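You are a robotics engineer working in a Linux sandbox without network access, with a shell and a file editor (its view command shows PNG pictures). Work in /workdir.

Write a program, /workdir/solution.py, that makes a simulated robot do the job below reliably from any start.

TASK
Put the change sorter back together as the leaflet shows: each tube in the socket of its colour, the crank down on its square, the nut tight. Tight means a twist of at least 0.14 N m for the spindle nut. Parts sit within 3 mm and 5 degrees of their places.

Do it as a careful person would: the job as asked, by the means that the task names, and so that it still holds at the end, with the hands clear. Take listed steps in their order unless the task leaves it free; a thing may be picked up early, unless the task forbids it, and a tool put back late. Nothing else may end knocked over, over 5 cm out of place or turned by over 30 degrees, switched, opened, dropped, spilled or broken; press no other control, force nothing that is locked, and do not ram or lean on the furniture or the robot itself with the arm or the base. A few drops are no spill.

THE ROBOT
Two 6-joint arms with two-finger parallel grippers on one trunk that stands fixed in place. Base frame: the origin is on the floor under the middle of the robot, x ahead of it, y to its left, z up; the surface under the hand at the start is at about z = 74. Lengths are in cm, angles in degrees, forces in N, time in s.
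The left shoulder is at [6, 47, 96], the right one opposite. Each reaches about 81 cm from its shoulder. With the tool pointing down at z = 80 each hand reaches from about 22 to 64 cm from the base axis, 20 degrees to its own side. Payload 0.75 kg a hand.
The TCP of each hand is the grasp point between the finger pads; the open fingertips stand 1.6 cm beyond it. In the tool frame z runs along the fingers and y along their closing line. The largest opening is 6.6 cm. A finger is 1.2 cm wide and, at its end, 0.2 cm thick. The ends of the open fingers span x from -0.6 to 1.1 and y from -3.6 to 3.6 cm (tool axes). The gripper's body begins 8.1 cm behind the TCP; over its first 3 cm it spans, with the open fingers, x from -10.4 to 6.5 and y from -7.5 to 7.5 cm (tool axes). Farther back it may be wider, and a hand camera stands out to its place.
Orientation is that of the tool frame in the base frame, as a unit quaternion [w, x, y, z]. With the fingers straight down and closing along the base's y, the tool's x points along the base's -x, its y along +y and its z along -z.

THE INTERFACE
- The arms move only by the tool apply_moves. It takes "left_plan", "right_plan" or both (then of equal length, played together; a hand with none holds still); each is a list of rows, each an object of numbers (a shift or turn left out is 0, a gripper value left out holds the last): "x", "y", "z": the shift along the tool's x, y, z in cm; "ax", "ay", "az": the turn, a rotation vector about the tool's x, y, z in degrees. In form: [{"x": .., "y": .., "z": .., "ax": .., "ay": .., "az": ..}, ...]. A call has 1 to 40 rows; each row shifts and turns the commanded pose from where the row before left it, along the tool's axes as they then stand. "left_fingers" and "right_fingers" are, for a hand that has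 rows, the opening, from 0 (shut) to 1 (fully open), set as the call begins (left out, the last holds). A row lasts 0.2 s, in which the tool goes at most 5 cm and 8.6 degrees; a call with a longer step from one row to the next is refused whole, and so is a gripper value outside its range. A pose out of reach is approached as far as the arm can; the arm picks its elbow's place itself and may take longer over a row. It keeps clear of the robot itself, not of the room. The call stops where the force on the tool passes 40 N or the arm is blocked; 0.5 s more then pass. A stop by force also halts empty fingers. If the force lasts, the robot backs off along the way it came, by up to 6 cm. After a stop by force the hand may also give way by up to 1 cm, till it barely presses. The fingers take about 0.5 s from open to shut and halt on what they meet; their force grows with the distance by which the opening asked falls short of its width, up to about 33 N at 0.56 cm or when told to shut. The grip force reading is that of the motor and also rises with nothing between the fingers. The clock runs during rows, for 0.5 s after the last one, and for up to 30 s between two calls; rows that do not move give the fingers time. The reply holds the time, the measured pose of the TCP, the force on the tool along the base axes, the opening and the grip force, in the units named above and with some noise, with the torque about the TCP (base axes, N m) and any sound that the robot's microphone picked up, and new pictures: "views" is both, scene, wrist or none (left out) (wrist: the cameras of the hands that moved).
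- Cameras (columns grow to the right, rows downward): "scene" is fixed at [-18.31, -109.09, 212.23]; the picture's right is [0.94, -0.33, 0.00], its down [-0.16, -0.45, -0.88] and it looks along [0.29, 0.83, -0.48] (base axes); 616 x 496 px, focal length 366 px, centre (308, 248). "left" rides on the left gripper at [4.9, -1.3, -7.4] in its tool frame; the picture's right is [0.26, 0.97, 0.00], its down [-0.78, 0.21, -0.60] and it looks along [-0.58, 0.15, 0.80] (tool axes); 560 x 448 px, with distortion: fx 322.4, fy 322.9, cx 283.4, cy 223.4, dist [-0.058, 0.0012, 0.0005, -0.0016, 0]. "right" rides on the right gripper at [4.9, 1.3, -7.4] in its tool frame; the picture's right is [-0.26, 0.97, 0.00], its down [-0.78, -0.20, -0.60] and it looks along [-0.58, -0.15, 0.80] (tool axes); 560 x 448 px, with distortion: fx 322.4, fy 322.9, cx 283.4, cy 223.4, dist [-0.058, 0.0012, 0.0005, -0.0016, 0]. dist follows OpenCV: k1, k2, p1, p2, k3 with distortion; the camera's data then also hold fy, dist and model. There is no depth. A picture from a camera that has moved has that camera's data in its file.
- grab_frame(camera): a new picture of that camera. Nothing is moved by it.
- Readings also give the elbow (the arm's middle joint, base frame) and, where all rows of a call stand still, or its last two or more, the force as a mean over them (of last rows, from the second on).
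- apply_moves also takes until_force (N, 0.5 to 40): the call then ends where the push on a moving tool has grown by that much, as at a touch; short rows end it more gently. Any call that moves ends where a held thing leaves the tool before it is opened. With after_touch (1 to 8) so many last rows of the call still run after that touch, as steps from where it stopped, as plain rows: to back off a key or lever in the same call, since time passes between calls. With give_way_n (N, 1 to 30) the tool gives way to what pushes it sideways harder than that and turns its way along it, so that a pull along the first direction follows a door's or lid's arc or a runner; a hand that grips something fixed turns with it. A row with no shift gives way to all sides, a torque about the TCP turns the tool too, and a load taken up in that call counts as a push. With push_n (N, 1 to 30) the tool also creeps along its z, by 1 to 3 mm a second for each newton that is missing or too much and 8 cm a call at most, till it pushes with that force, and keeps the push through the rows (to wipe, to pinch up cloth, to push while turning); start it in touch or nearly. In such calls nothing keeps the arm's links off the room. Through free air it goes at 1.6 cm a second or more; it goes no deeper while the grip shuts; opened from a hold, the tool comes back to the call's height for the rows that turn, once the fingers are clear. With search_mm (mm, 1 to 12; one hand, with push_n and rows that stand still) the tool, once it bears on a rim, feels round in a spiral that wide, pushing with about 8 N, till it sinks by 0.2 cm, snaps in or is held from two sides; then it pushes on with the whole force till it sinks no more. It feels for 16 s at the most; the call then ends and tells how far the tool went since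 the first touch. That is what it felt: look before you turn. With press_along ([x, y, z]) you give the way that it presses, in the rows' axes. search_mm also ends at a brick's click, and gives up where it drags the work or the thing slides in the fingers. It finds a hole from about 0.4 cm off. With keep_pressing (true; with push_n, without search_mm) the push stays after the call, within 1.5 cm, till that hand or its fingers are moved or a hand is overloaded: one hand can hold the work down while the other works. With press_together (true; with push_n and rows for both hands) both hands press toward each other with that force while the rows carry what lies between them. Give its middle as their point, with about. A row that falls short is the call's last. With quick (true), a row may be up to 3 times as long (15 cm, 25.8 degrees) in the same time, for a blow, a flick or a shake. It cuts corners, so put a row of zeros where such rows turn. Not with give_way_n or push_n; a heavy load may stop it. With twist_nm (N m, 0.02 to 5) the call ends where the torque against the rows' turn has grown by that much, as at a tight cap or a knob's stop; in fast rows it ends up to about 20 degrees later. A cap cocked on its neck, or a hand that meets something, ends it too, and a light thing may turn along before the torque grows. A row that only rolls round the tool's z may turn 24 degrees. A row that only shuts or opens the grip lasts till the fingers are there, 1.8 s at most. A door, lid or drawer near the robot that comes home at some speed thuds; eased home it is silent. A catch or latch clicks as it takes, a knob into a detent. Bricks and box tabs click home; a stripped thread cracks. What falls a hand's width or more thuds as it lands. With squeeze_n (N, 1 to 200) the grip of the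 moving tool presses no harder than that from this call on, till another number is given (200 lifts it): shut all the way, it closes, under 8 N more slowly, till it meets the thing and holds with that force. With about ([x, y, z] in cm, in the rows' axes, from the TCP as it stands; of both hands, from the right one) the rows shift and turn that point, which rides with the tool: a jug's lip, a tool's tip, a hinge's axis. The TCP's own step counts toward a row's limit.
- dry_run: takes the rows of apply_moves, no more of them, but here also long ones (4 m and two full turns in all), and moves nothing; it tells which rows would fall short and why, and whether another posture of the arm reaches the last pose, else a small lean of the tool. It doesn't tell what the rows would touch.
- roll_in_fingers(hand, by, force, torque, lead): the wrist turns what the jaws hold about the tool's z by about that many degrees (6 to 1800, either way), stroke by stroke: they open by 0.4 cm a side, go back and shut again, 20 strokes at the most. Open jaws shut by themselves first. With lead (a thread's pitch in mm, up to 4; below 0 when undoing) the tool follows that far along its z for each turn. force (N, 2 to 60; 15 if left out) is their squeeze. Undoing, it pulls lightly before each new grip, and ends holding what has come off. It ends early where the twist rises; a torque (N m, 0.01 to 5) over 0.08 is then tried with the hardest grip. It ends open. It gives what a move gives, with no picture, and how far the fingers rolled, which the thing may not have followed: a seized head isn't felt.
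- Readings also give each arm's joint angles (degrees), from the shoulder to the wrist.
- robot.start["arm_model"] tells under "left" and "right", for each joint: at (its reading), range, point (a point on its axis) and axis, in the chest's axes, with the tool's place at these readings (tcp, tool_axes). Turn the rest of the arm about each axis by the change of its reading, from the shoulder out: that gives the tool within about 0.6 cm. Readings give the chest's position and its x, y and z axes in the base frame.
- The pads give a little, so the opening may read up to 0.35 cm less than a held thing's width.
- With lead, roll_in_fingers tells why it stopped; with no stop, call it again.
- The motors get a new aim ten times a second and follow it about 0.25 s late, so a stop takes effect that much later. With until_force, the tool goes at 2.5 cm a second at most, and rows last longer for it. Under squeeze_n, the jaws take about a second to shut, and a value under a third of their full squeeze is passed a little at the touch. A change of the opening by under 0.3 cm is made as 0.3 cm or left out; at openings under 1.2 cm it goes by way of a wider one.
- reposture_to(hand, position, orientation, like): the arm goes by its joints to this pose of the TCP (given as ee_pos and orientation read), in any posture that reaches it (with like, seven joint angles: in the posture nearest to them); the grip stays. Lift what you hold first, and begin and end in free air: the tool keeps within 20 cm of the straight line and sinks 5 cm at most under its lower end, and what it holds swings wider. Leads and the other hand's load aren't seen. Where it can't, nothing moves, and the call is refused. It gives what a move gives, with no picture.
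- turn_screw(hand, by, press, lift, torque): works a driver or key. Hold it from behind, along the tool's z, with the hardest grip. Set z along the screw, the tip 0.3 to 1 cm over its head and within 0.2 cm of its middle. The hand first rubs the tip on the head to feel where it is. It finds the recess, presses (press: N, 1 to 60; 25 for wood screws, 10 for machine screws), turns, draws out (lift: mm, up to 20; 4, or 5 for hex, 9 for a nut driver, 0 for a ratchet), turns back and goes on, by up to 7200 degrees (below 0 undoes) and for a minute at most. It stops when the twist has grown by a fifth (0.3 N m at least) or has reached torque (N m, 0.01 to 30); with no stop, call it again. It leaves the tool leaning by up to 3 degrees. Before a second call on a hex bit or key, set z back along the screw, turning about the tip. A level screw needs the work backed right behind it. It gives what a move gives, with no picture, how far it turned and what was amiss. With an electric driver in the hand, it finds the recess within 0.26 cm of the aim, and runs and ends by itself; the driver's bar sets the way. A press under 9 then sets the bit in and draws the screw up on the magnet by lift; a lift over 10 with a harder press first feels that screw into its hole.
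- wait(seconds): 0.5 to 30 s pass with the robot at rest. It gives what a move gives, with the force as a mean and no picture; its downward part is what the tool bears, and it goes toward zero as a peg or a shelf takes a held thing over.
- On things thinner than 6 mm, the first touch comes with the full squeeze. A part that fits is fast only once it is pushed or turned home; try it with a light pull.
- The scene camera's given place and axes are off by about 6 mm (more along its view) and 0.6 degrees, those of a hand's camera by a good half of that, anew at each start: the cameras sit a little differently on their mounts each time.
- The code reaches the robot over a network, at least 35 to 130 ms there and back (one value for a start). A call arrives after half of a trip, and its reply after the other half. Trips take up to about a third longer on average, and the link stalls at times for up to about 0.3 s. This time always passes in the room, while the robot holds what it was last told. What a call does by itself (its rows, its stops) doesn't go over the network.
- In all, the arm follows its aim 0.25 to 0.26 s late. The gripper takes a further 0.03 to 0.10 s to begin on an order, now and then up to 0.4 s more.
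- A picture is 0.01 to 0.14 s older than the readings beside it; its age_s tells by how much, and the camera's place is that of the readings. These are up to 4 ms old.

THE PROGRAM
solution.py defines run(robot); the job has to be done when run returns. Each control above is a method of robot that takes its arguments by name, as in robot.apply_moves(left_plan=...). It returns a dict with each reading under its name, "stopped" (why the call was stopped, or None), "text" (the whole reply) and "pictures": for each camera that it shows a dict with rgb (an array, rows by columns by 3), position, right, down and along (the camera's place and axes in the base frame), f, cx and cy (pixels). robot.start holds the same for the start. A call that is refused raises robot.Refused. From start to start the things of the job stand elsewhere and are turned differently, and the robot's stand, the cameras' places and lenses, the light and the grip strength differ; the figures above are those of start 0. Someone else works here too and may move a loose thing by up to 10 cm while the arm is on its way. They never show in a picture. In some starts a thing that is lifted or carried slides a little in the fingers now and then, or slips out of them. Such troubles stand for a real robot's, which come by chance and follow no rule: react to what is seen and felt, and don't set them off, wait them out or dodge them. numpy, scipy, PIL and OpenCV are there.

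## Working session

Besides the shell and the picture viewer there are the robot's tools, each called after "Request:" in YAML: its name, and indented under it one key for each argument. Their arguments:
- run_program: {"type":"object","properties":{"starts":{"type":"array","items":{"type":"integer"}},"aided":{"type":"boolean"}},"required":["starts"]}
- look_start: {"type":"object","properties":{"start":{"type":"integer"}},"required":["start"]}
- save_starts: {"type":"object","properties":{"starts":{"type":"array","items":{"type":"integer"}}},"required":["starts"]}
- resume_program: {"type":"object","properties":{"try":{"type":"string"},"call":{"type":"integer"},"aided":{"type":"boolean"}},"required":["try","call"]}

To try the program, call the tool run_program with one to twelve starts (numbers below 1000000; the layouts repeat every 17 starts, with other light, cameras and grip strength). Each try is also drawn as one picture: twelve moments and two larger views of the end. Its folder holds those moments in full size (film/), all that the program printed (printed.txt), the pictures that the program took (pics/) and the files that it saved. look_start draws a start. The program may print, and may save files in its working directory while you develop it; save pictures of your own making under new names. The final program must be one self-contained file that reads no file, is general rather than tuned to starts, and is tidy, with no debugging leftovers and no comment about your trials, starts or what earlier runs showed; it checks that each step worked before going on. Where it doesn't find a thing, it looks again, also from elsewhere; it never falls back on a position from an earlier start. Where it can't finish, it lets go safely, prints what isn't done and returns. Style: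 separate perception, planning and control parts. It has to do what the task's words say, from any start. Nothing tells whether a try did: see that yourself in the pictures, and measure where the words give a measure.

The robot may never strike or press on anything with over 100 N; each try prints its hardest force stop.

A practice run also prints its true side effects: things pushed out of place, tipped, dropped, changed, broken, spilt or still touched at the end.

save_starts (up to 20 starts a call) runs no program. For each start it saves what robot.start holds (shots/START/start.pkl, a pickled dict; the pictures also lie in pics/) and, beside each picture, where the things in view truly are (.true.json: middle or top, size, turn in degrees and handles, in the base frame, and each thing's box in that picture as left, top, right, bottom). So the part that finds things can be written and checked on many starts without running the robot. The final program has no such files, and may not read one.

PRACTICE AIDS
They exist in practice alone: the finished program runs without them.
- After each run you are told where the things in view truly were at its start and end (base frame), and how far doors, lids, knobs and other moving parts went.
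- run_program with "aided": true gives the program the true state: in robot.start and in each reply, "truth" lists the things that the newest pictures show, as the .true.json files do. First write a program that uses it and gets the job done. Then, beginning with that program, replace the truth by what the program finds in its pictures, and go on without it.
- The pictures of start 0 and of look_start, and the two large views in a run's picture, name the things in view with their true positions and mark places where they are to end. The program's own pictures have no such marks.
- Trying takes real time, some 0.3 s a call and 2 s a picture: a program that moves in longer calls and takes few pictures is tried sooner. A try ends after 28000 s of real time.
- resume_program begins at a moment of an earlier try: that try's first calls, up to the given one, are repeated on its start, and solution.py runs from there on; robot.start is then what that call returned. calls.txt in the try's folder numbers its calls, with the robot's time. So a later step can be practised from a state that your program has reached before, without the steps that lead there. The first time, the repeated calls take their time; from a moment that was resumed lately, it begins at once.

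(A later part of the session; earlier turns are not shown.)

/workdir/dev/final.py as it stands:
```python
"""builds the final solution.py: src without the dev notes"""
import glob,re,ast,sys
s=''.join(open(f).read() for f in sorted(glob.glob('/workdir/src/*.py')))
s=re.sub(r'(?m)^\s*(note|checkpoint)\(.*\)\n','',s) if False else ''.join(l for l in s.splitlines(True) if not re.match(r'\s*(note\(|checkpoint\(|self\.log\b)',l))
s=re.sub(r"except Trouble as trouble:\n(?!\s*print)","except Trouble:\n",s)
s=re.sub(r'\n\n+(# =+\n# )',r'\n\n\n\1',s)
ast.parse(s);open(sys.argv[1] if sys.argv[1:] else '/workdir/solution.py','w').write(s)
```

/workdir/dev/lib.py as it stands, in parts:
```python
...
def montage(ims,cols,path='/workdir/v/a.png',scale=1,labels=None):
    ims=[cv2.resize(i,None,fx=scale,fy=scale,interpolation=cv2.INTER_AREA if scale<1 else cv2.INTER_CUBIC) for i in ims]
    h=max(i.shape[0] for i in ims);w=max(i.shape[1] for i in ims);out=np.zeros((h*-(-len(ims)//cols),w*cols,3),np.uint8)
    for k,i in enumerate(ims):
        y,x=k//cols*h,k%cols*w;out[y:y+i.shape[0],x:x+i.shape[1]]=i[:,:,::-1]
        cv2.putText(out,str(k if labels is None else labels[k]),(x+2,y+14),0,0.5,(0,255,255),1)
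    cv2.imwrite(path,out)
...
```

Request:
run_program:
  starts: [412,413,414,415,416,417,418,419,420,421,422,423]

```text
start 412: the program ran to its end; ended at 1195 s after 500 calls; force stops 0; side effects: none; picture: runs/064_start412/film.png
truly, at the start (base frame, cm): change sorter base middle [46.5, 0.8, 83.5], turned -173.0 degrees; dime tube middle [36.4, 36.2, 77.7], turned -144.0 degrees; penny tube middle [30.2, -2.9, 77.7], turned -97.0 degrees; nickel tube middle [36.2, 30.6, 77.7], turned 151.0 degrees; quarter tube middle [34.2, 15.2, 77.7], turned 10.0 degrees; front shield middle [58.6, 29.2, 78.2], turned -61.0 degrees; coin rail middle [43.7, 26.0, 74.8], turned 80.0 degrees; hopper bowl middle [51.8, -23.5, 75.9], turned -51.0 degrees; pocket disc middle [46.2, -43.9, 76.7], turned 15.0 degrees; hand crank middle [31.9, -25.3, 75.6], turned -116.0 degrees; spindle nut middle [57.2, -40.7, 74.7], turned -107.0 degrees; shield stand middle [58.7, 29.3, 75.1], turned -61.0 degrees
truly, at the end (base frame, cm): change sorter base middle [46.5, 0.8, 83.5], turned -173.0 degrees; dime tube middle [51.4, 6.8, 79.7], turned -17.0 degrees; penny tube middle [47.9, 6.3, 79.7], turned -120.0 degrees; nickel tube middle [44.2, 5.8, 79.7], turned -36.0 degrees; quarter tube middle [40.3, 5.4, 79.7], turned 125.0 degrees; front shield middle [45.6, 8.6, 79.8], turned 7.0 degrees; coin rail middle [45.8, 6.8, 84.6], turned -173.0 degrees; hopper bowl middle [46.6, -0.6, 87.7], turned -173.0 degrees; pocket disc middle [46.7, -0.9, 89.0], turned -36.0 degrees; hand crank middle [47.2, -0.1, 92.5], turned 52.0 degrees; spindle nut middle [46.7, -0.9, 92.5], turned 56.0 degrees

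start 413: the program ran to its end; ended at 1166 s after 498 calls; force stops 0; side effects: none; picture: runs/064_start413/film.png
truly, at the start (base frame, cm): change sorter base middle [46.8, -5.0, 83.5], turned -90.0 degrees; dime tube middle [42.0, 7.7, 77.7], turned -76.0 degrees; penny tube middle [33.1, -6.9, 77.7], turned 59.0 degrees; nickel tube middle [29.7, 0.4, 77.7], turned 13.0 degrees; quarter tube middle [44.9, 42.1, 77.7], turned -72.0 degrees; front shield middle [46.3, 19.0, 78.2], turned -110.0 degrees; coin rail middle [35.5, 16.7, 74.8], turned -83.0 degrees; hopper bowl middle [56.9, -27.3, 75.9], turned 56.0 degrees; pocket disc middle [59.3, -46.1, 76.7], turned 177.0 degrees; hand crank middle [31.3, -21.5, 75.6], turned 55.0 degrees; spindle nut middle [42.0, -31.4, 74.7], turned -11.0 degrees; shield stand middle [46.4, 19.0, 75.1], turned -110.0 degrees
truly, at the end (base frame, cm): change sorter base middle [46.8, -5.0, 83.5], turned -90.0 degrees; dime tube middle [41.5, 0.6, 79.7], turned -86.0 degrees; penny tube middle [41.5, -3.1, 79.7], turned 44.0 degrees; nickel tube middle [41.5, -6.7, 79.7], turned 91.0 degrees; quarter tube middle [41.5, -10.6, 79.7], turned 151.0 degrees; front shield middle [38.9, -5.0, 79.8], turned -90.0 degrees; coin rail middle [40.6, -5.1, 84.6], turned -90.0 degrees; hopper bowl middle [48.0, -5.1, 87.7], turned -90.0 degrees; pocket disc middle [48.4, -5.0, 89.0], turned -120.0 degrees; hand crank middle [48.0, -5.7, 92.5], turned -117.0 degrees; spindle nut middle [48.5, -5.0, 92.5], turned 161.0 degrees
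While fitting the bowl: the bowl jams.
While fitting the disc: the disc jams.

start 414: the program ran to its end; ended at 1410 s after 631 calls; force stops 0; side effects: none; picture: runs/064_start414/film.png
truly, at the start (base frame, cm): change sorter base middle [56.8, 0.0, 83.5], turned -90.0 degrees; dime tube middle [43.4, -10.4, 77.7], turned -178.0 degrees; penny tube middle [49.9, 38.5, 77.7], turned 105.0 degrees; nickel tube middle [79.7, 30.6, 77.7], turned 90.0 degrees; quarter tube middle [44.3, 8.5, 77.7], turned 69.0 degrees; front shield middle [62.0, 24.8, 78.2], turned -102.0 degrees; coin rail middle [46.1, 24.2, 74.8], turned -47.0 degrees; hopper bowl middle [56.9, -21.1, 75.9], turned -86.0 degrees; pocket disc middle [48.0, -39.8, 76.7], turned -18.0 degrees; hand crank middle [42.3, -29.5, 75.6], turned 169.0 degrees; spindle nut middle [39.1, -5.3, 74.7], turned 161.0 degrees
truly, at the end (base frame, cm): change sorter base middle [56.9, 0.1, 83.5], turned -88.0 degrees; dime tube middle [51.4, 5.6, 79.7], turned 120.0 degrees; penny tube middle [51.6, 2.0, 79.7], turned -179.0 degrees; nickel tube middle [51.6, -1.7, 79.7], turned 74.0 degrees; quarter tube middle [51.7, -5.6, 79.7], turned 97.0 degrees; front shield middle [49.0, -0.1, 79.8], turned -88.0 degrees; coin rail middle [50.7, -0.1, 84.6], turned -88.0 degrees; hopper bowl middle [58.2, 0.2, 87.7], turned -89.0 degrees; pocket disc middle [58.5, 0.1, 89.0], turned -69.0 degrees; hand crank middle [57.7, -0.2, 92.5], turned -158.0 degrees; spindle nut middle [58.6, 0.2, 92.5], turned -144.0 degrees
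While fitting the bowl: the bowl jams.

start 415: the program ran to its end; ended at 1082 s after 421 calls; force stops 0; side effects: none; picture: runs/064_start415/film.png
truly, at the start (base frame, cm): change sorter base middle [46.0, 2.3, 83.5], turned -86.0 degrees; dime tube middle [29.9, 31.3, 77.7], turned 167.0 degrees; penny tube middle [51.0, 29.9, 77.7], turned -18.0 degrees; nickel tube middle [32.1, 21.6, 77.7], turned -146.0 degrees; quarter tube middle [50.6, 43.5, 77.7], turned -39.0 degrees; front shield middle [62.1, 26.9, 78.2], turned -64.0 degrees; coin rail middle [42.3, 25.4, 74.8], turned -94.0 degrees; hopper bowl middle [41.8, -20.8, 75.9], turned 121.0 degrees; pocket disc middle [59.7, -34.0, 76.7], turned 85.0 degrees; hand crank middle [36.6, -37.0, 75.6], turned -76.0 degrees; spindle nut middle [28.9, -6.1, 74.7], turned 80.0 degrees; shield stand middle [62.2, 27.0, 75.1], turned -64.0 degrees
truly, at the end (base frame, cm): change sorter base middle [46.0, 2.4, 83.5], turned -86.0 degrees; dime tube middle [40.3, 7.6, 79.7], turned -22.0 degrees; penny tube middle [40.6, 4.0, 79.7], turned 14.0 degrees; nickel tube middle [40.9, 0.3, 79.7], turned -38.0 degrees; quarter tube middle [41.1, -3.6, 79.7], turned -169.0 degrees; front shield middle [38.1, 1.9, 79.8], turned -86.0 degrees; coin rail middle [39.9, 2.0, 84.6], turned -86.0 degrees; hopper bowl middle [47.3, 2.4, 87.7], turned -86.0 degrees; pocket disc middle [47.7, 2.4, 89.0], turned 48.0 degrees; hand crank middle [48.2, 3.1, 92.5], turned 48.0 degrees; spindle nut middle [47.7, 2.5, 92.5], turned 161.0 degrees

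start 416: the program ran to its end; ended at 1160 s after 490 calls; force stops 0; side effects: none; picture: runs/064_start416/film.png
truly, at the start (base frame, cm): change sorter base middle [56.6, -4.2, 83.5], turned -112.0 degrees; dime tube middle [42.5, 19.1, 77.7], turned -168.0 degrees; penny tube middle [50.3, 36.9, 77.7], turned 16.0 degrees; nickel tube middle [33.2, 23.4, 77.7], turned 123.0 degrees; quarter tube middle [61.1, 25.5, 77.7], turned -97.0 degrees; front shield middle [68.1, 18.1, 78.2], turned -95.0 degrees; coin rail middle [36.6, 1.6, 74.8], turned -72.0 degrees; hopper bowl middle [58.9, -37.9, 75.9], turned 150.0 degrees; pocket disc middle [37.9, -35.8, 76.7], turned -169.0 degrees; hand crank middle [34.7, -17.3, 75.6], turned 97.0 degrees; spindle nut middle [40.3, -25.9, 74.7], turned -167.0 degrees
truly, at the end (base frame, cm): change sorter base middle [56.6, -4.3, 83.5], turned -113.0 degrees; dime tube middle [53.8, 2.9, 79.7], turned -41.0 degrees; penny tube middle [52.4, -0.4, 79.7], turned 85.0 degrees; nickel tube middle [51.0, -3.9, 79.7], turned -21.0 degrees; quarter tube middle [49.5, -7.5, 79.7], turned -106.0 degrees; front shield middle [49.2, -1.3, 79.8], turned -113.0 degrees; coin rail middle [51.0, -1.9, 84.6], turned -113.0 degrees; hopper bowl middle [57.8, -4.7, 87.7], turned -114.0 degrees; pocket disc middle [58.1, -5.0, 89.0], turned -52.0 degrees; hand crank middle [57.4, -5.5, 92.5], turned -142.0 degrees; spindle nut middle [58.1, -5.0, 92.5], turned -17.0 degrees

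start 417: the program ran to its end; ended at 1173 s after 480 calls; force stops 0; side effects: none; picture: runs/064_start417/film.png
truly, at the start (base frame, cm): change sorter base middle [49.1, 1.9, 83.5], turned -45.0 degrees; dime tube middle [61.8, 18.6, 77.7], turned -48.0 degrees; penny tube middle [30.7, 13.4, 77.7], turned -175.0 degrees; nickel tube middle [28.1, 18.5, 77.7], turned -120.0 degrees; quarter tube middle [28.8, 5.7, 77.7], turned -121.0 degrees; front shield middle [55.1, 28.2, 78.2], turned -90.0 degrees; coin rail middle [42.9, 25.3, 74.8], turned 126.0 degrees; hopper bowl middle [52.7, -21.0, 75.9], turned -103.0 degrees; pocket disc middle [51.5, -46.1, 76.7], turned 33.0 degrees; hand crank middle [39.6, -24.7, 75.6], turned -86.0 degrees; spindle nut middle [50.3, -32.4, 74.7], turned -156.0 degrees; shield stand middle [55.2, 28.2, 75.1], turned -90.0 degrees
truly, at the end (base frame, cm): change sorter base middle [49.0, 1.9, 83.5], turned -46.0 degrees; dime tube middle [41.3, 2.2, 79.7], turned -63.0 degrees; penny tube middle [43.8, -0.4, 79.7], turned 152.0 degrees; nickel tube middle [46.5, -3.1, 79.7], turned 160.0 degrees; quarter tube middle [49.2, -5.8, 79.7], turned -62.0 degrees; front shield middle [43.3, -3.5, 79.8], turned -46.0 degrees; coin rail middle [44.6, -2.5, 84.6], turned -46.0 degrees; hopper bowl middle [49.9, 2.8, 87.7], turned -45.0 degrees; pocket disc middle [50.2, 3.0, 89.0], turned 152.0 degrees; hand crank middle [50.6, 3.8, 92.5], turned 62.0 degrees; spindle nut middle [50.2, 3.1, 92.5], turned 5.0 degrees
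While fitting the bowl: the right arm was stopped (stopped in row 3 (right hand): the held thing left the tool; the commanded pose is now the measured one).

start 418: the program ran to its end; ended at 1200 s after 512 calls; force stops 0; side effects: none; picture: runs/064_start418/film.png
truly, at the start (base frame, cm): change sorter base middle [50.5, -0.3, 83.5], turned -86.0 degrees; dime tube middle [35.7, 6.1, 77.7], turned 157.0 degrees; penny tube middle [40.9, -16.4, 77.7], turned 82.0 degrees; nickel tube middle [37.0, 10.9, 77.7], turned 72.0 degrees; quarter tube middle [35.5, 22.6, 77.7], turned 106.0 degrees; front shield middle [54.2, 21.3, 78.2], turned -84.0 degrees; coin rail middle [44.7, 22.3, 74.8], turned 84.0 degrees; hopper bowl middle [53.0, -21.0, 75.9], turned -76.0 degrees; pocket disc middle [56.4, -36.2, 76.7], turned -63.0 degrees; hand crank middle [39.8, -37.4, 75.6], turned 79.0 degrees; spindle nut middle [33.4, -12.3, 74.7], turned -180.0 degrees; shield stand middle [54.4, 21.3, 75.1], turned -84.0 degrees
truly, at the end (base frame, cm): change sorter base middle [50.5, -0.3, 83.5], turned -86.0 degrees; dime tube middle [44.9, 5.0, 79.7], turned 129.0 degrees; penny tube middle [45.1, 1.3, 79.7], turned 115.0 degrees; nickel tube middle [45.4, -2.3, 79.7], turned 25.0 degrees; coin rail middle [44.4, -0.6, 84.6], turned -86.0 degrees; hopper bowl middle [51.9, -0.1, 87.7], turned -88.0 degrees; pocket disc middle [52.2, -0.2, 89.0], turned 44.0 degrees; hand crank middle [51.5, -0.9, 92.5], turned -134.0 degrees; spindle nut middle [52.2, -0.2, 92.5], turned -51.0 degrees
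While fitting the bowl: the bowl jams.
While fitting the bowl: the bowl jams.

start 419: the program ran to its end; ended at 1167 s after 513 calls; force stops 0; side effects: none; picture: runs/064_start419/film.png
truly, at the start (base frame, cm): change sorter base middle [53.7, 2.8, 83.5], turned -105.0 degrees; dime tube middle [38.2, 28.2, 77.7], turned 53.0 degrees; penny tube middle [36.2, 3.9, 77.7], turned -118.0 degrees; nickel tube middle [40.2, 20.7, 77.7], turned 72.0 degrees; quarter tube middle [43.3, 32.7, 77.7], turned -23.0 degrees; front shield middle [72.1, 24.3, 78.2], turned -110.0 degrees; coin rail middle [50.3, 25.4, 74.8], turned -93.0 degrees; hopper bowl middle [52.0, -24.5, 75.9], turned -8.0 degrees; pocket disc middle [58.2, -42.8, 76.7], turned 4.0 degrees; hand crank middle [36.4, -14.0, 75.6], turned 17.0 degrees; spindle nut middle [48.0, -35.7, 74.7], turned 126.0 degrees
truly, at the end (base frame, cm): change sorter base middle [53.7, 2.7, 83.5], turned -105.0 degrees; dime tube middle [50.0, 9.5, 79.7], turned -128.0 degrees; penny tube middle [49.1, 6.0, 79.7], turned -88.0 degrees; nickel tube middle [48.1, 2.5, 79.7], turned -36.0 degrees; quarter tube middle [47.2, -1.3, 79.7], turned -150.0 degrees; front shield middle [46.0, 4.7, 79.8], turned -105.0 degrees; coin rail middle [47.7, 4.4, 84.6], turned -105.0 degrees; hopper bowl middle [54.9, 2.4, 87.7], turned -104.0 degrees; pocket disc middle [55.3, 2.3, 89.0], turned -28.0 degrees; hand crank middle [55.7, 3.0, 92.5], turned 59.0 degrees; spindle nut middle [55.4, 2.3, 92.5], turned -78.0 degrees

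start 420: the program ran to its end; ended at 1078 s after 446 calls; force stops 0; side effects: none; picture: runs/064_start420/film.png
truly, at the start (base frame, cm): change sorter base middle [54.9, 11.9, 83.5], turned -112.0 degrees; dime tube middle [33.5, 39.8, 77.7], turned 34.0 degrees; penny tube middle [35.9, 25.6, 77.7], turned -10.0 degrees; nickel tube middle [35.4, 30.7, 77.7], turned -52.0 degrees; quarter tube middle [37.8, 15.4, 77.7], turned -177.0 degrees; front shield middle [66.5, 37.0, 78.2], turned -115.0 degrees; coin rail middle [46.0, 40.0, 74.8], turned -115.0 degrees; hopper bowl middle [51.0, -14.8, 75.9], turned -81.0 degrees; pocket disc middle [50.3, -30.0, 76.7], turned -46.0 degrees; hand crank middle [38.7, -12.4, 75.6], turned 101.0 degrees; spindle nut middle [45.4, -4.5, 74.7], turned -94.0 degrees; shield stand middle [66.6, 37.0, 75.1], turned -115.0 degrees
truly, at the end (base frame, cm): change sorter base middle [54.8, 12.0, 83.5], turned -112.0 degrees; dime tube middle [52.0, 19.1, 79.7], turned 81.0 degrees; penny tube middle [50.6, 15.8, 79.7], turned 116.0 degrees; nickel tube middle [49.3, 12.4, 79.7], turned 8.0 degrees; quarter tube middle [47.8, 8.7, 79.7], turned 129.0 degrees; front shield middle [47.5, 14.9, 79.8], turned 68.0 degrees; coin rail middle [49.1, 14.2, 84.6], turned -112.0 degrees; hopper bowl middle [56.0, 11.5, 87.7], turned -112.0 degrees; pocket disc middle [56.4, 11.3, 89.0], turned -126.0 degrees; hand crank middle [55.6, 11.8, 92.5], turned 144.0 degrees; spindle nut middle [56.4, 11.3, 92.5], turned -60.0 degrees

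start 421: the program ran to its end; ended at 1157 s after 461 calls; force stops 0; side effects: none; picture: runs/064_start421/film.png
truly, at the start (base frame, cm): change sorter base middle [45.2, 4.8, 83.5], turned -84.0 degrees; dime tube middle [48.9, 19.3, 77.7], turned 114.0 degrees; penny tube middle [37.9, 32.2, 77.7], turned -122.0 degrees; nickel tube middle [33.1, 33.1, 77.7], turned 17.0 degrees; quarter tube middle [59.1, 5.8, 77.7], turned -90.0 degrees; front shield middle [56.9, 30.0, 78.2], turned -103.0 degrees; coin rail middle [46.7, 31.9, 74.8], turned -98.0 degrees; hopper bowl middle [52.4, -20.2, 75.9], turned 89.0 degrees; pocket disc middle [37.2, -36.8, 76.7], turned 68.0 degrees; hand crank middle [30.5, 17.4, 75.6], turned 102.0 degrees; spindle nut middle [40.6, -15.2, 74.7], turned 87.0 degrees
truly, at the end (base frame, cm): change sorter base middle [45.3, 4.9, 83.5], turned -83.0 degrees; dime tube middle [39.4, 9.8, 79.7], turned 61.0 degrees; penny tube middle [39.8, 6.3, 79.7], turned 33.0 degrees; nickel tube middle [40.2, 2.6, 79.7], turned 149.0 degrees; quarter tube middle [40.7, -1.3, 79.7], turned -34.0 degrees; front shield middle [37.4, 4.1, 79.8], turned -83.0 degrees; coin rail middle [39.2, 4.1, 84.6], turned -83.0 degrees; hopper bowl middle [46.6, 5.0, 87.7], turned -83.0 degrees; pocket disc middle [47.0, 5.1, 89.0], turned -144.0 degrees; hand crank middle [46.5, 5.7, 92.5], turned 125.0 degrees; spindle nut middle [47.0, 5.1, 92.5], turned 19.0 degrees
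While fitting the quarter tube: the left hand cannot reach far enough.

start 422: the program ran to its end; ended at 1107 s after 462 calls; force stops 0; side effects: none; picture: runs/064_start422/film.png
truly, at the start (base frame, cm): change sorter base middle [54.9, -3.0, 83.5], turned -95.0 degrees; dime tube middle [53.3, 44.3, 77.7], turned -83.0 degrees; penny tube middle [35.7, 40.5, 77.7], turned 107.0 degrees; nickel tube middle [39.1, 9.3, 77.7], turned -42.0 degrees; quarter tube middle [32.2, 13.0, 77.7], turned -52.0 degrees; front shield middle [63.4, 17.5, 78.2], turned -97.0 degrees; coin rail middle [46.2, 24.9, 74.8], turned -69.0 degrees; hopper bowl middle [47.2, -24.5, 75.9], turned -38.0 degrees; pocket disc middle [59.6, -40.9, 76.7], turned -95.0 degrees; hand crank middle [43.3, -43.1, 75.6], turned -43.0 degrees; spindle nut middle [38.5, -6.6, 74.7], turned -63.0 degrees
truly, at the end (base frame, cm): change sorter base middle [54.8, -3.0, 83.5], turned -96.0 degrees; dime tube middle [50.1, 3.1, 79.7], turned -115.0 degrees; penny tube middle [49.7, -0.5, 79.7], turned -109.0 degrees; nickel tube middle [49.5, -4.3, 79.7], turned 17.0 degrees; quarter tube middle [49.0, -8.1, 79.7], turned -55.0 degrees; coin rail middle [48.7, -2.4, 84.6], turned -96.0 degrees; hopper bowl middle [56.1, -3.2, 87.7], turned -96.0 degrees; pocket disc middle [56.5, -3.2, 89.0], turned -126.0 degrees; hand crank middle [56.0, -3.8, 92.5], turned -125.0 degrees; spindle nut middle [56.5, -3.2, 92.5], turned 45.0 degrees

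start 423: the program ran to its end; ended at 1222 s after 489 calls; force stops 0; side effects: none; picture: runs/064_start423/film.png
truly, at the start (base frame, cm): change sorter base middle [50.8, 4.2, 83.5], turned -86.0 degrees; dime tube middle [28.9, 33.2, 77.7], turned 101.0 degrees; penny tube middle [30.4, 27.6, 77.7], turned -73.0 degrees; nickel tube middle [34.2, 43.1, 77.7], turned 43.0 degrees; quarter tube middle [52.4, 32.5, 77.7], turned 154.0 degrees; front shield middle [60.7, 32.6, 78.2], turned -80.0 degrees; coin rail middle [44.2, 30.2, 74.8], turned -87.0 degrees; hopper bowl middle [60.8, -14.8, 75.9], turned 75.0 degrees; pocket disc middle [40.0, -14.6, 76.7], turned -26.0 degrees; hand crank middle [30.5, 3.3, 75.6], turned -89.0 degrees; spindle nut middle [38.3, -36.1, 74.7], turned -60.0 degrees; shield stand middle [60.9, 32.6, 75.1], turned -80.0 degrees
truly, at the end (base frame, cm): change sorter base middle [50.8, 4.2, 83.5], turned -86.0 degrees; dime tube middle [45.1, 9.4, 79.7], turned -101.0 degrees; penny tube middle [45.3, 5.9, 79.7], turned -142.0 degrees; nickel tube middle [45.5, 2.2, 79.7], turned -92.0 degrees; quarter tube middle [45.9, -1.7, 79.7], turned 66.0 degrees; front shield middle [42.9, 3.8, 79.8], turned -86.0 degrees; coin rail middle [44.6, 3.9, 84.6], turned -86.0 degrees; hopper bowl middle [52.0, 4.3, 87.7], turned -86.0 degrees; pocket disc middle [52.5, 4.3, 89.0], turned -27.0 degrees; hand crank middle [53.3, 3.9, 92.5], turned -27.0 degrees; spindle nut middle [52.5, 4.3, 92.5], turned 115.0 degrees
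While fitting the nut: the left arm was stopped (stopped in row 5 (left hand): the held thing left the tool; the commanded pose is now the measured one).
```

```bash
cd /workdir; for s in 412 413 414 415 416 417 418 419 420 421 422 423; do echo "== $s $(grep UNDONE runs/064_start$s/log.txt)"; grep -E "trouble|lose|found|slid|crank turned|DEFEAT" runs/064_start$s/log.txt | cut -c1-170; grep strokes runs/064_start$s/log.txt | tail -1; done
```

```text
== 412 500 1195 UNDONE []
492 1170 crank turned -0.52
491 1167 strokes False 0.07 [0.26 0.25]
== 413 498 1166 UNDONE []
198  448 trouble in seat the bowl jams
199  451 trouble the bowl jams
262  561 trouble in seat the disc jams
263  563 trouble the disc jams
490 1140 crank turned 0.73
489 1137 strokes False 0.00 [0.26 0.26]
== 414 631 1410 UNDONE []
188  432 trouble in seat the bowl jams
189  435 trouble the bowl jams
609 1349 crank turned 3.77
608 1346 strokes False 0.03 [0.29 0.29]
== 415 421 1082 UNDONE []
413 1059 crank turned 0.11
412 1056 strokes False 0.02 [0.25 0.3 ]
== 416 490 1160 UNDONE []
482 1135 crank turned 0.36
481 1132 strokes False 0.00 [0.19 0.26 0.27]
== 417 480 1173 UNDONE []
175  410 trouble the right arm was stopped (stopped in row 3 (right hand): the held thing left the tool; the commanded pose is now the measured one)
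177  411 lose bowl
185  438 found bowl base [50.22  2.79 12.1 ] z [-0.05 -0.04  1.  ] yaw -57.01 1.50
472 1152 crank turned 0.84
471 1149 strokes False 0.02 [0.3  0.28]
== 418 512 1200 UNDONE []
188  430 trouble in seat the bowl jams
189  433 trouble the bowl jams
202  452 trouble in seat the bowl jams
203  455 trouble the bowl jams
504 1177 crank turned 1.60
503 1174 strokes False -0.00 [0.28 0.23]
== 419 513 1167 UNDONE []
505 1146 crank turned -1.03
504 1144 strokes False 0.00 [0.24 0.3 ]
== 420 446 1078 UNDONE []
438 1056 crank turned -0.08
437 1053 strokes False 0.00 [0.25 0.28]
== 421 461 1157 UNDONE []
 32  107 trouble in seat the left hand cannot reach far enough
 33  108 trouble the left hand cannot reach far enough
453 1134 crank turned -0.03
452 1131 strokes False 0.02 [0.25 0.24]
== 422 462 1107 UNDONE []
454 1086 crank turned 0.13
453 1083 strokes False 0.01 [0.25 0.26]
== 423 489 1222 UNDONE []
282  642 trouble the left arm was stopped (stopped in row 5 (left hand): the held thing left the tool; the commanded pose is now the measured one)
283  642 lose nut
291  667 found nut table [36.38 -6.23 -0.12] z [0.01 0.01 1.  ] yaw 118.67 1.45
480 1192 crank turned -0.96
479 1188 strokes False 0.07 [0.24 0.24]
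```

View /workdir/runs/064_start418/film.png

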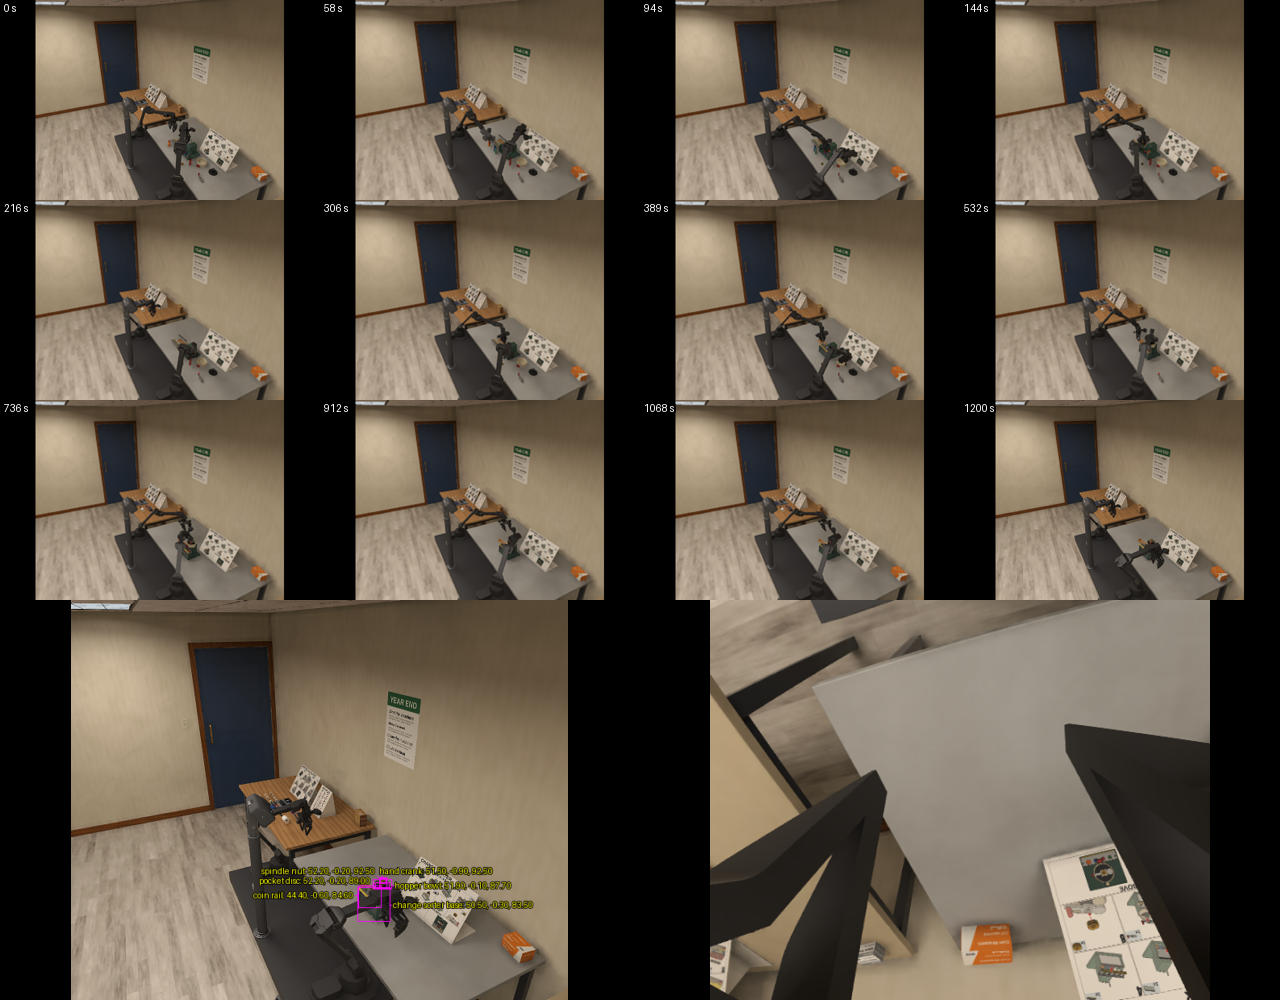

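```bash
cd /workdir; python3 dev/final.py; cp solution.py dev/final_065.py; grep -n -E "note\(|checkpoint|\.log\b|open\(|pickle|truth" solution.py; wc -l solution.py; python3 -c "import solution; print('imports ok')"
```

```text
1110:                              picture.hsv[..., 1] / 0.06, np.log(picture.hsv[..., 2] + 0.02) / 0.5])
1128:                    cost = (miss / slack + np.abs(np.log(shares)).mean() + abs(self.room(point[None]) - 1.5) / 3
1932:    def note(self, reply):
1962:            self.note(self.robot.reposture_to(hand=self.hand, position=pose[:3, 3].tolist(),
1982:                self.note(self.robot.apply_moves(**{self.hand + '_plan': rows[first:first + 40]}, **chosen))
2077:            arm.note(reply)
2959 solution.py
imports ok
```

Request:
run_program:
  starts: [424,426,427,428]

```text
start 424: the program ran to its end; ended at 1181 s after 502 calls; force stops 0; side effects: none; picture: runs/065_start424/film.png
truly, at the start (base frame, cm): change sorter base middle [52.0, 4.5, 83.5], turned 173.0 degrees; dime tube middle [60.0, 20.9, 77.7], turned 7.0 degrees; penny tube middle [53.0, 22.3, 77.7], turned -159.0 degrees; nickel tube middle [35.2, 17.8, 77.7], turned -147.0 degrees; quarter tube middle [31.1, 11.4, 77.7], turned 56.0 degrees; front shield middle [50.7, 35.1, 78.2], turned -108.0 degrees; coin rail middle [39.7, 37.8, 74.8], turned -83.0 degrees; hopper bowl middle [54.7, -14.1, 75.9], turned -102.0 degrees; pocket disc middle [60.9, -35.8, 76.7], turned 93.0 degrees; hand crank middle [36.3, -21.0, 75.6], turned -51.0 degrees; spindle nut middle [48.2, -29.5, 74.7], turned 129.0 degrees
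truly, at the end (base frame, cm): change sorter base middle [52.0, 4.5, 83.5], turned 172.0 degrees; dime tube middle [58.2, 9.1, 79.7], turned -26.0 degrees; penny tube middle [54.7, 9.5, 79.7], turned -178.0 degrees; nickel tube middle [51.0, 10.0, 79.7], turned -119.0 degrees; quarter tube middle [47.2, 10.5, 79.7], turned 163.0 degrees; coin rail middle [52.8, 10.6, 84.6], turned 172.0 degrees; hopper bowl middle [51.8, 3.2, 87.7], turned 174.0 degrees; pocket disc middle [51.9, 2.8, 89.0], turned 52.0 degrees; hand crank middle [51.4, 2.1, 92.5], turned -127.0 degrees; shield stand middle [50.7, 35.1, 75.1], turned -108.0 degrees
The change sorter is together and its nut is tight.

start 426: the program ran to its end; ended at 1506 s after 612 calls; force stops 0; side effects: none; picture: runs/065_start426/film.png
truly, at the start (base frame, cm): change sorter base middle [54.0, -0.4, 83.5], turned -6.0 degrees; dime tube middle [38.5, 35.0, 77.7], turned 16.0 degrees; penny tube middle [46.9, 41.6, 77.7], turned 174.0 degrees; nickel tube middle [51.2, 19.9, 77.7], turned -97.0 degrees; quarter tube middle [33.8, 2.6, 77.7], turned -138.0 degrees; front shield middle [69.4, 20.8, 78.2], turned -74.0 degrees; coin rail middle [36.2, 16.2, 74.8], turned -180.0 degrees; hopper bowl middle [52.9, -22.4, 75.9], turned -163.0 degrees; pocket disc middle [51.7, -44.9, 76.7], turned 21.0 degrees; hand crank middle [32.3, -17.6, 75.6], turned -24.0 degrees; spindle nut middle [41.3, -15.3, 74.7], turned 109.0 degrees; shield stand middle [69.5, 20.9, 75.1], turned -74.0 degrees
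truly, at the end (base frame, cm): change sorter base middle [53.9, -0.5, 83.5], turned -6.0 degrees; dime tube middle [47.8, -5.2, 79.7], turned 10.0 degrees; penny tube middle [51.4, -5.6, 79.7], turned 65.0 degrees; front shield middle [53.1, -8.3, 79.8], turned -6.0 degrees; coin rail middle [53.3, -6.6, 84.6], turned -5.0 degrees; hopper bowl middle [54.0, 0.9, 87.7], turned -7.0 degrees; pocket disc middle [54.1, 1.3, 89.0], turned -39.0 degrees; hand crank middle [53.6, 0.7, 92.5], turned -129.0 degrees; spindle nut middle [54.1, 1.2, 92.5], turned 154.0 degrees
The change sorter is together and its nut is tight.

start 427: the program ran to its end; ended at 931 s after 386 calls; force stops 0; side effects: none; picture: runs/065_start427/film.png
truly, at the start (base frame, cm): change sorter base middle [40.4, -5.1, 83.5], turned -173.0 degrees; dime tube middle [30.9, 28.4, 77.7], turned -133.0 degrees; penny tube middle [48.9, 8.5, 77.7], turned 119.0 degrees; nickel tube middle [21.4, 16.9, 77.7], turned -89.0 degrees; quarter tube middle [37.5, 10.4, 77.7], turned -168.0 degrees; front shield middle [53.0, 22.7, 78.2], turned -108.0 degrees; coin rail middle [40.3, 32.5, 74.8], turned 92.0 degrees; hopper bowl middle [49.4, -24.8, 75.9], turned -86.0 degrees; pocket disc middle [33.8, -40.5, 76.7], turned -114.0 degrees; hand crank middle [26.9, -22.4, 75.6], turned -13.0 degrees; spindle nut middle [58.4, -40.4, 74.7], turned -163.0 degrees; shield stand middle [53.1, 22.7, 75.1], turned -108.0 degrees; leaflet middle [74.5, -20.9, 87.3], turned -90.0 degrees
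truly, at the end (base frame, cm): change sorter base middle [40.4, -5.1, 83.5], turned -173.0 degrees; dime tube middle [45.3, 0.9, 79.7], turned 25.0 degrees; penny tube middle [41.7, 0.4, 79.7], turned 81.0 degrees; nickel tube middle [38.0, 0.0, 79.7], turned -37.0 degrees; quarter tube middle [34.2, -0.6, 79.7], turned -118.0 degrees; coin rail middle [39.6, 1.0, 84.6], turned -173.0 degrees; hopper bowl middle [40.5, -6.3, 87.7], turned -174.0 degrees; pocket disc middle [40.5, -6.8, 89.0], turned 143.0 degrees; hand crank middle [40.0, -7.4, 92.5], turned -127.0 degrees; spindle nut middle [40.6, -6.8, 92.5], turned -47.0 degrees
The change sorter is together and its nut is tight.

start 428: the program ran to its end; ended at 1281 s after 490 calls; force stops 0; side effects: none; picture: runs/065_start428/film.png
truly, at the start (base frame, cm): change sorter base middle [52.5, 6.2, 83.5], turned -96.0 degrees; dime tube middle [39.3, 18.9, 77.7], turned 33.0 degrees; penny tube middle [34.3, 28.5, 77.7], turned 148.0 degrees; nickel tube middle [29.4, 38.4, 77.7], turned -18.0 degrees; quarter tube middle [32.7, 4.0, 77.7], turned -27.0 degrees; front shield middle [58.9, 29.8, 78.2], turned -99.0 degrees; coin rail middle [47.0, 34.2, 74.8], turned 89.0 degrees; hopper bowl middle [49.1, -18.2, 75.9], turned -143.0 degrees; pocket disc middle [55.4, -35.3, 76.7], turned 17.0 degrees; hand crank middle [30.8, 16.1, 75.6], turned 111.0 degrees; spindle nut middle [35.9, -22.6, 74.7], turned -17.0 degrees; shield stand middle [59.0, 29.8, 75.1], turned -99.0 degrees
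truly, at the end (base frame, cm): change sorter base middle [52.7, 6.2, 83.5], turned -95.0 degrees; dime tube middle [47.9, 12.3, 79.7], turned -77.0 degrees; penny tube middle [47.5, 8.7, 79.7], turned 68.0 degrees; nickel tube middle [47.2, 5.0, 79.7], turned -150.0 degrees; quarter tube middle [46.9, 1.1, 79.7], turned -15.0 degrees; front shield middle [44.7, 6.8, 79.8], turned -95.0 degrees; coin rail middle [46.6, 6.8, 84.6], turned -95.0 degrees; hopper bowl middle [53.9, 6.0, 87.7], turned -94.0 degrees; pocket disc middle [54.3, 6.1, 89.0], turned -18.0 degrees; hand crank middle [55.1, 5.8, 92.5], turned -18.0 degrees; spindle nut middle [54.4, 6.1, 92.5], turned 177.0 degrees
While fitting the rail: the base is not where it was.
While fitting the bowl: the bowl jams.
The change sorter is together and its nut is tight.
```

```bash
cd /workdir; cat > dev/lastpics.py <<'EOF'
from lib import *
ims=[];lab=[]
for run in sys.argv[1:]:
    fs=sorted(f for f in glob.glob('/workdir/runs/%s/pics/*.png'%run) if 'scene' not in f)
    fs=sorted(fs,key=lambda f:int(os.path.basename(f).split('_')[0]))[-2:]
    for f in fs: ims.append(cv2.imread(f)[:,:,::-1]);lab.append(run[-3:]+' '+os.path.basename(f))
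montage(ims,4 if len(ims)>6 else 2,labels=lab,scale=0.85 if len(ims)>6 else 1.2)
EOF
python3 dev/lastpics.py 065_start424 065_start426 065_start427 064_start418 064_start422
```

```text
(no output)
```

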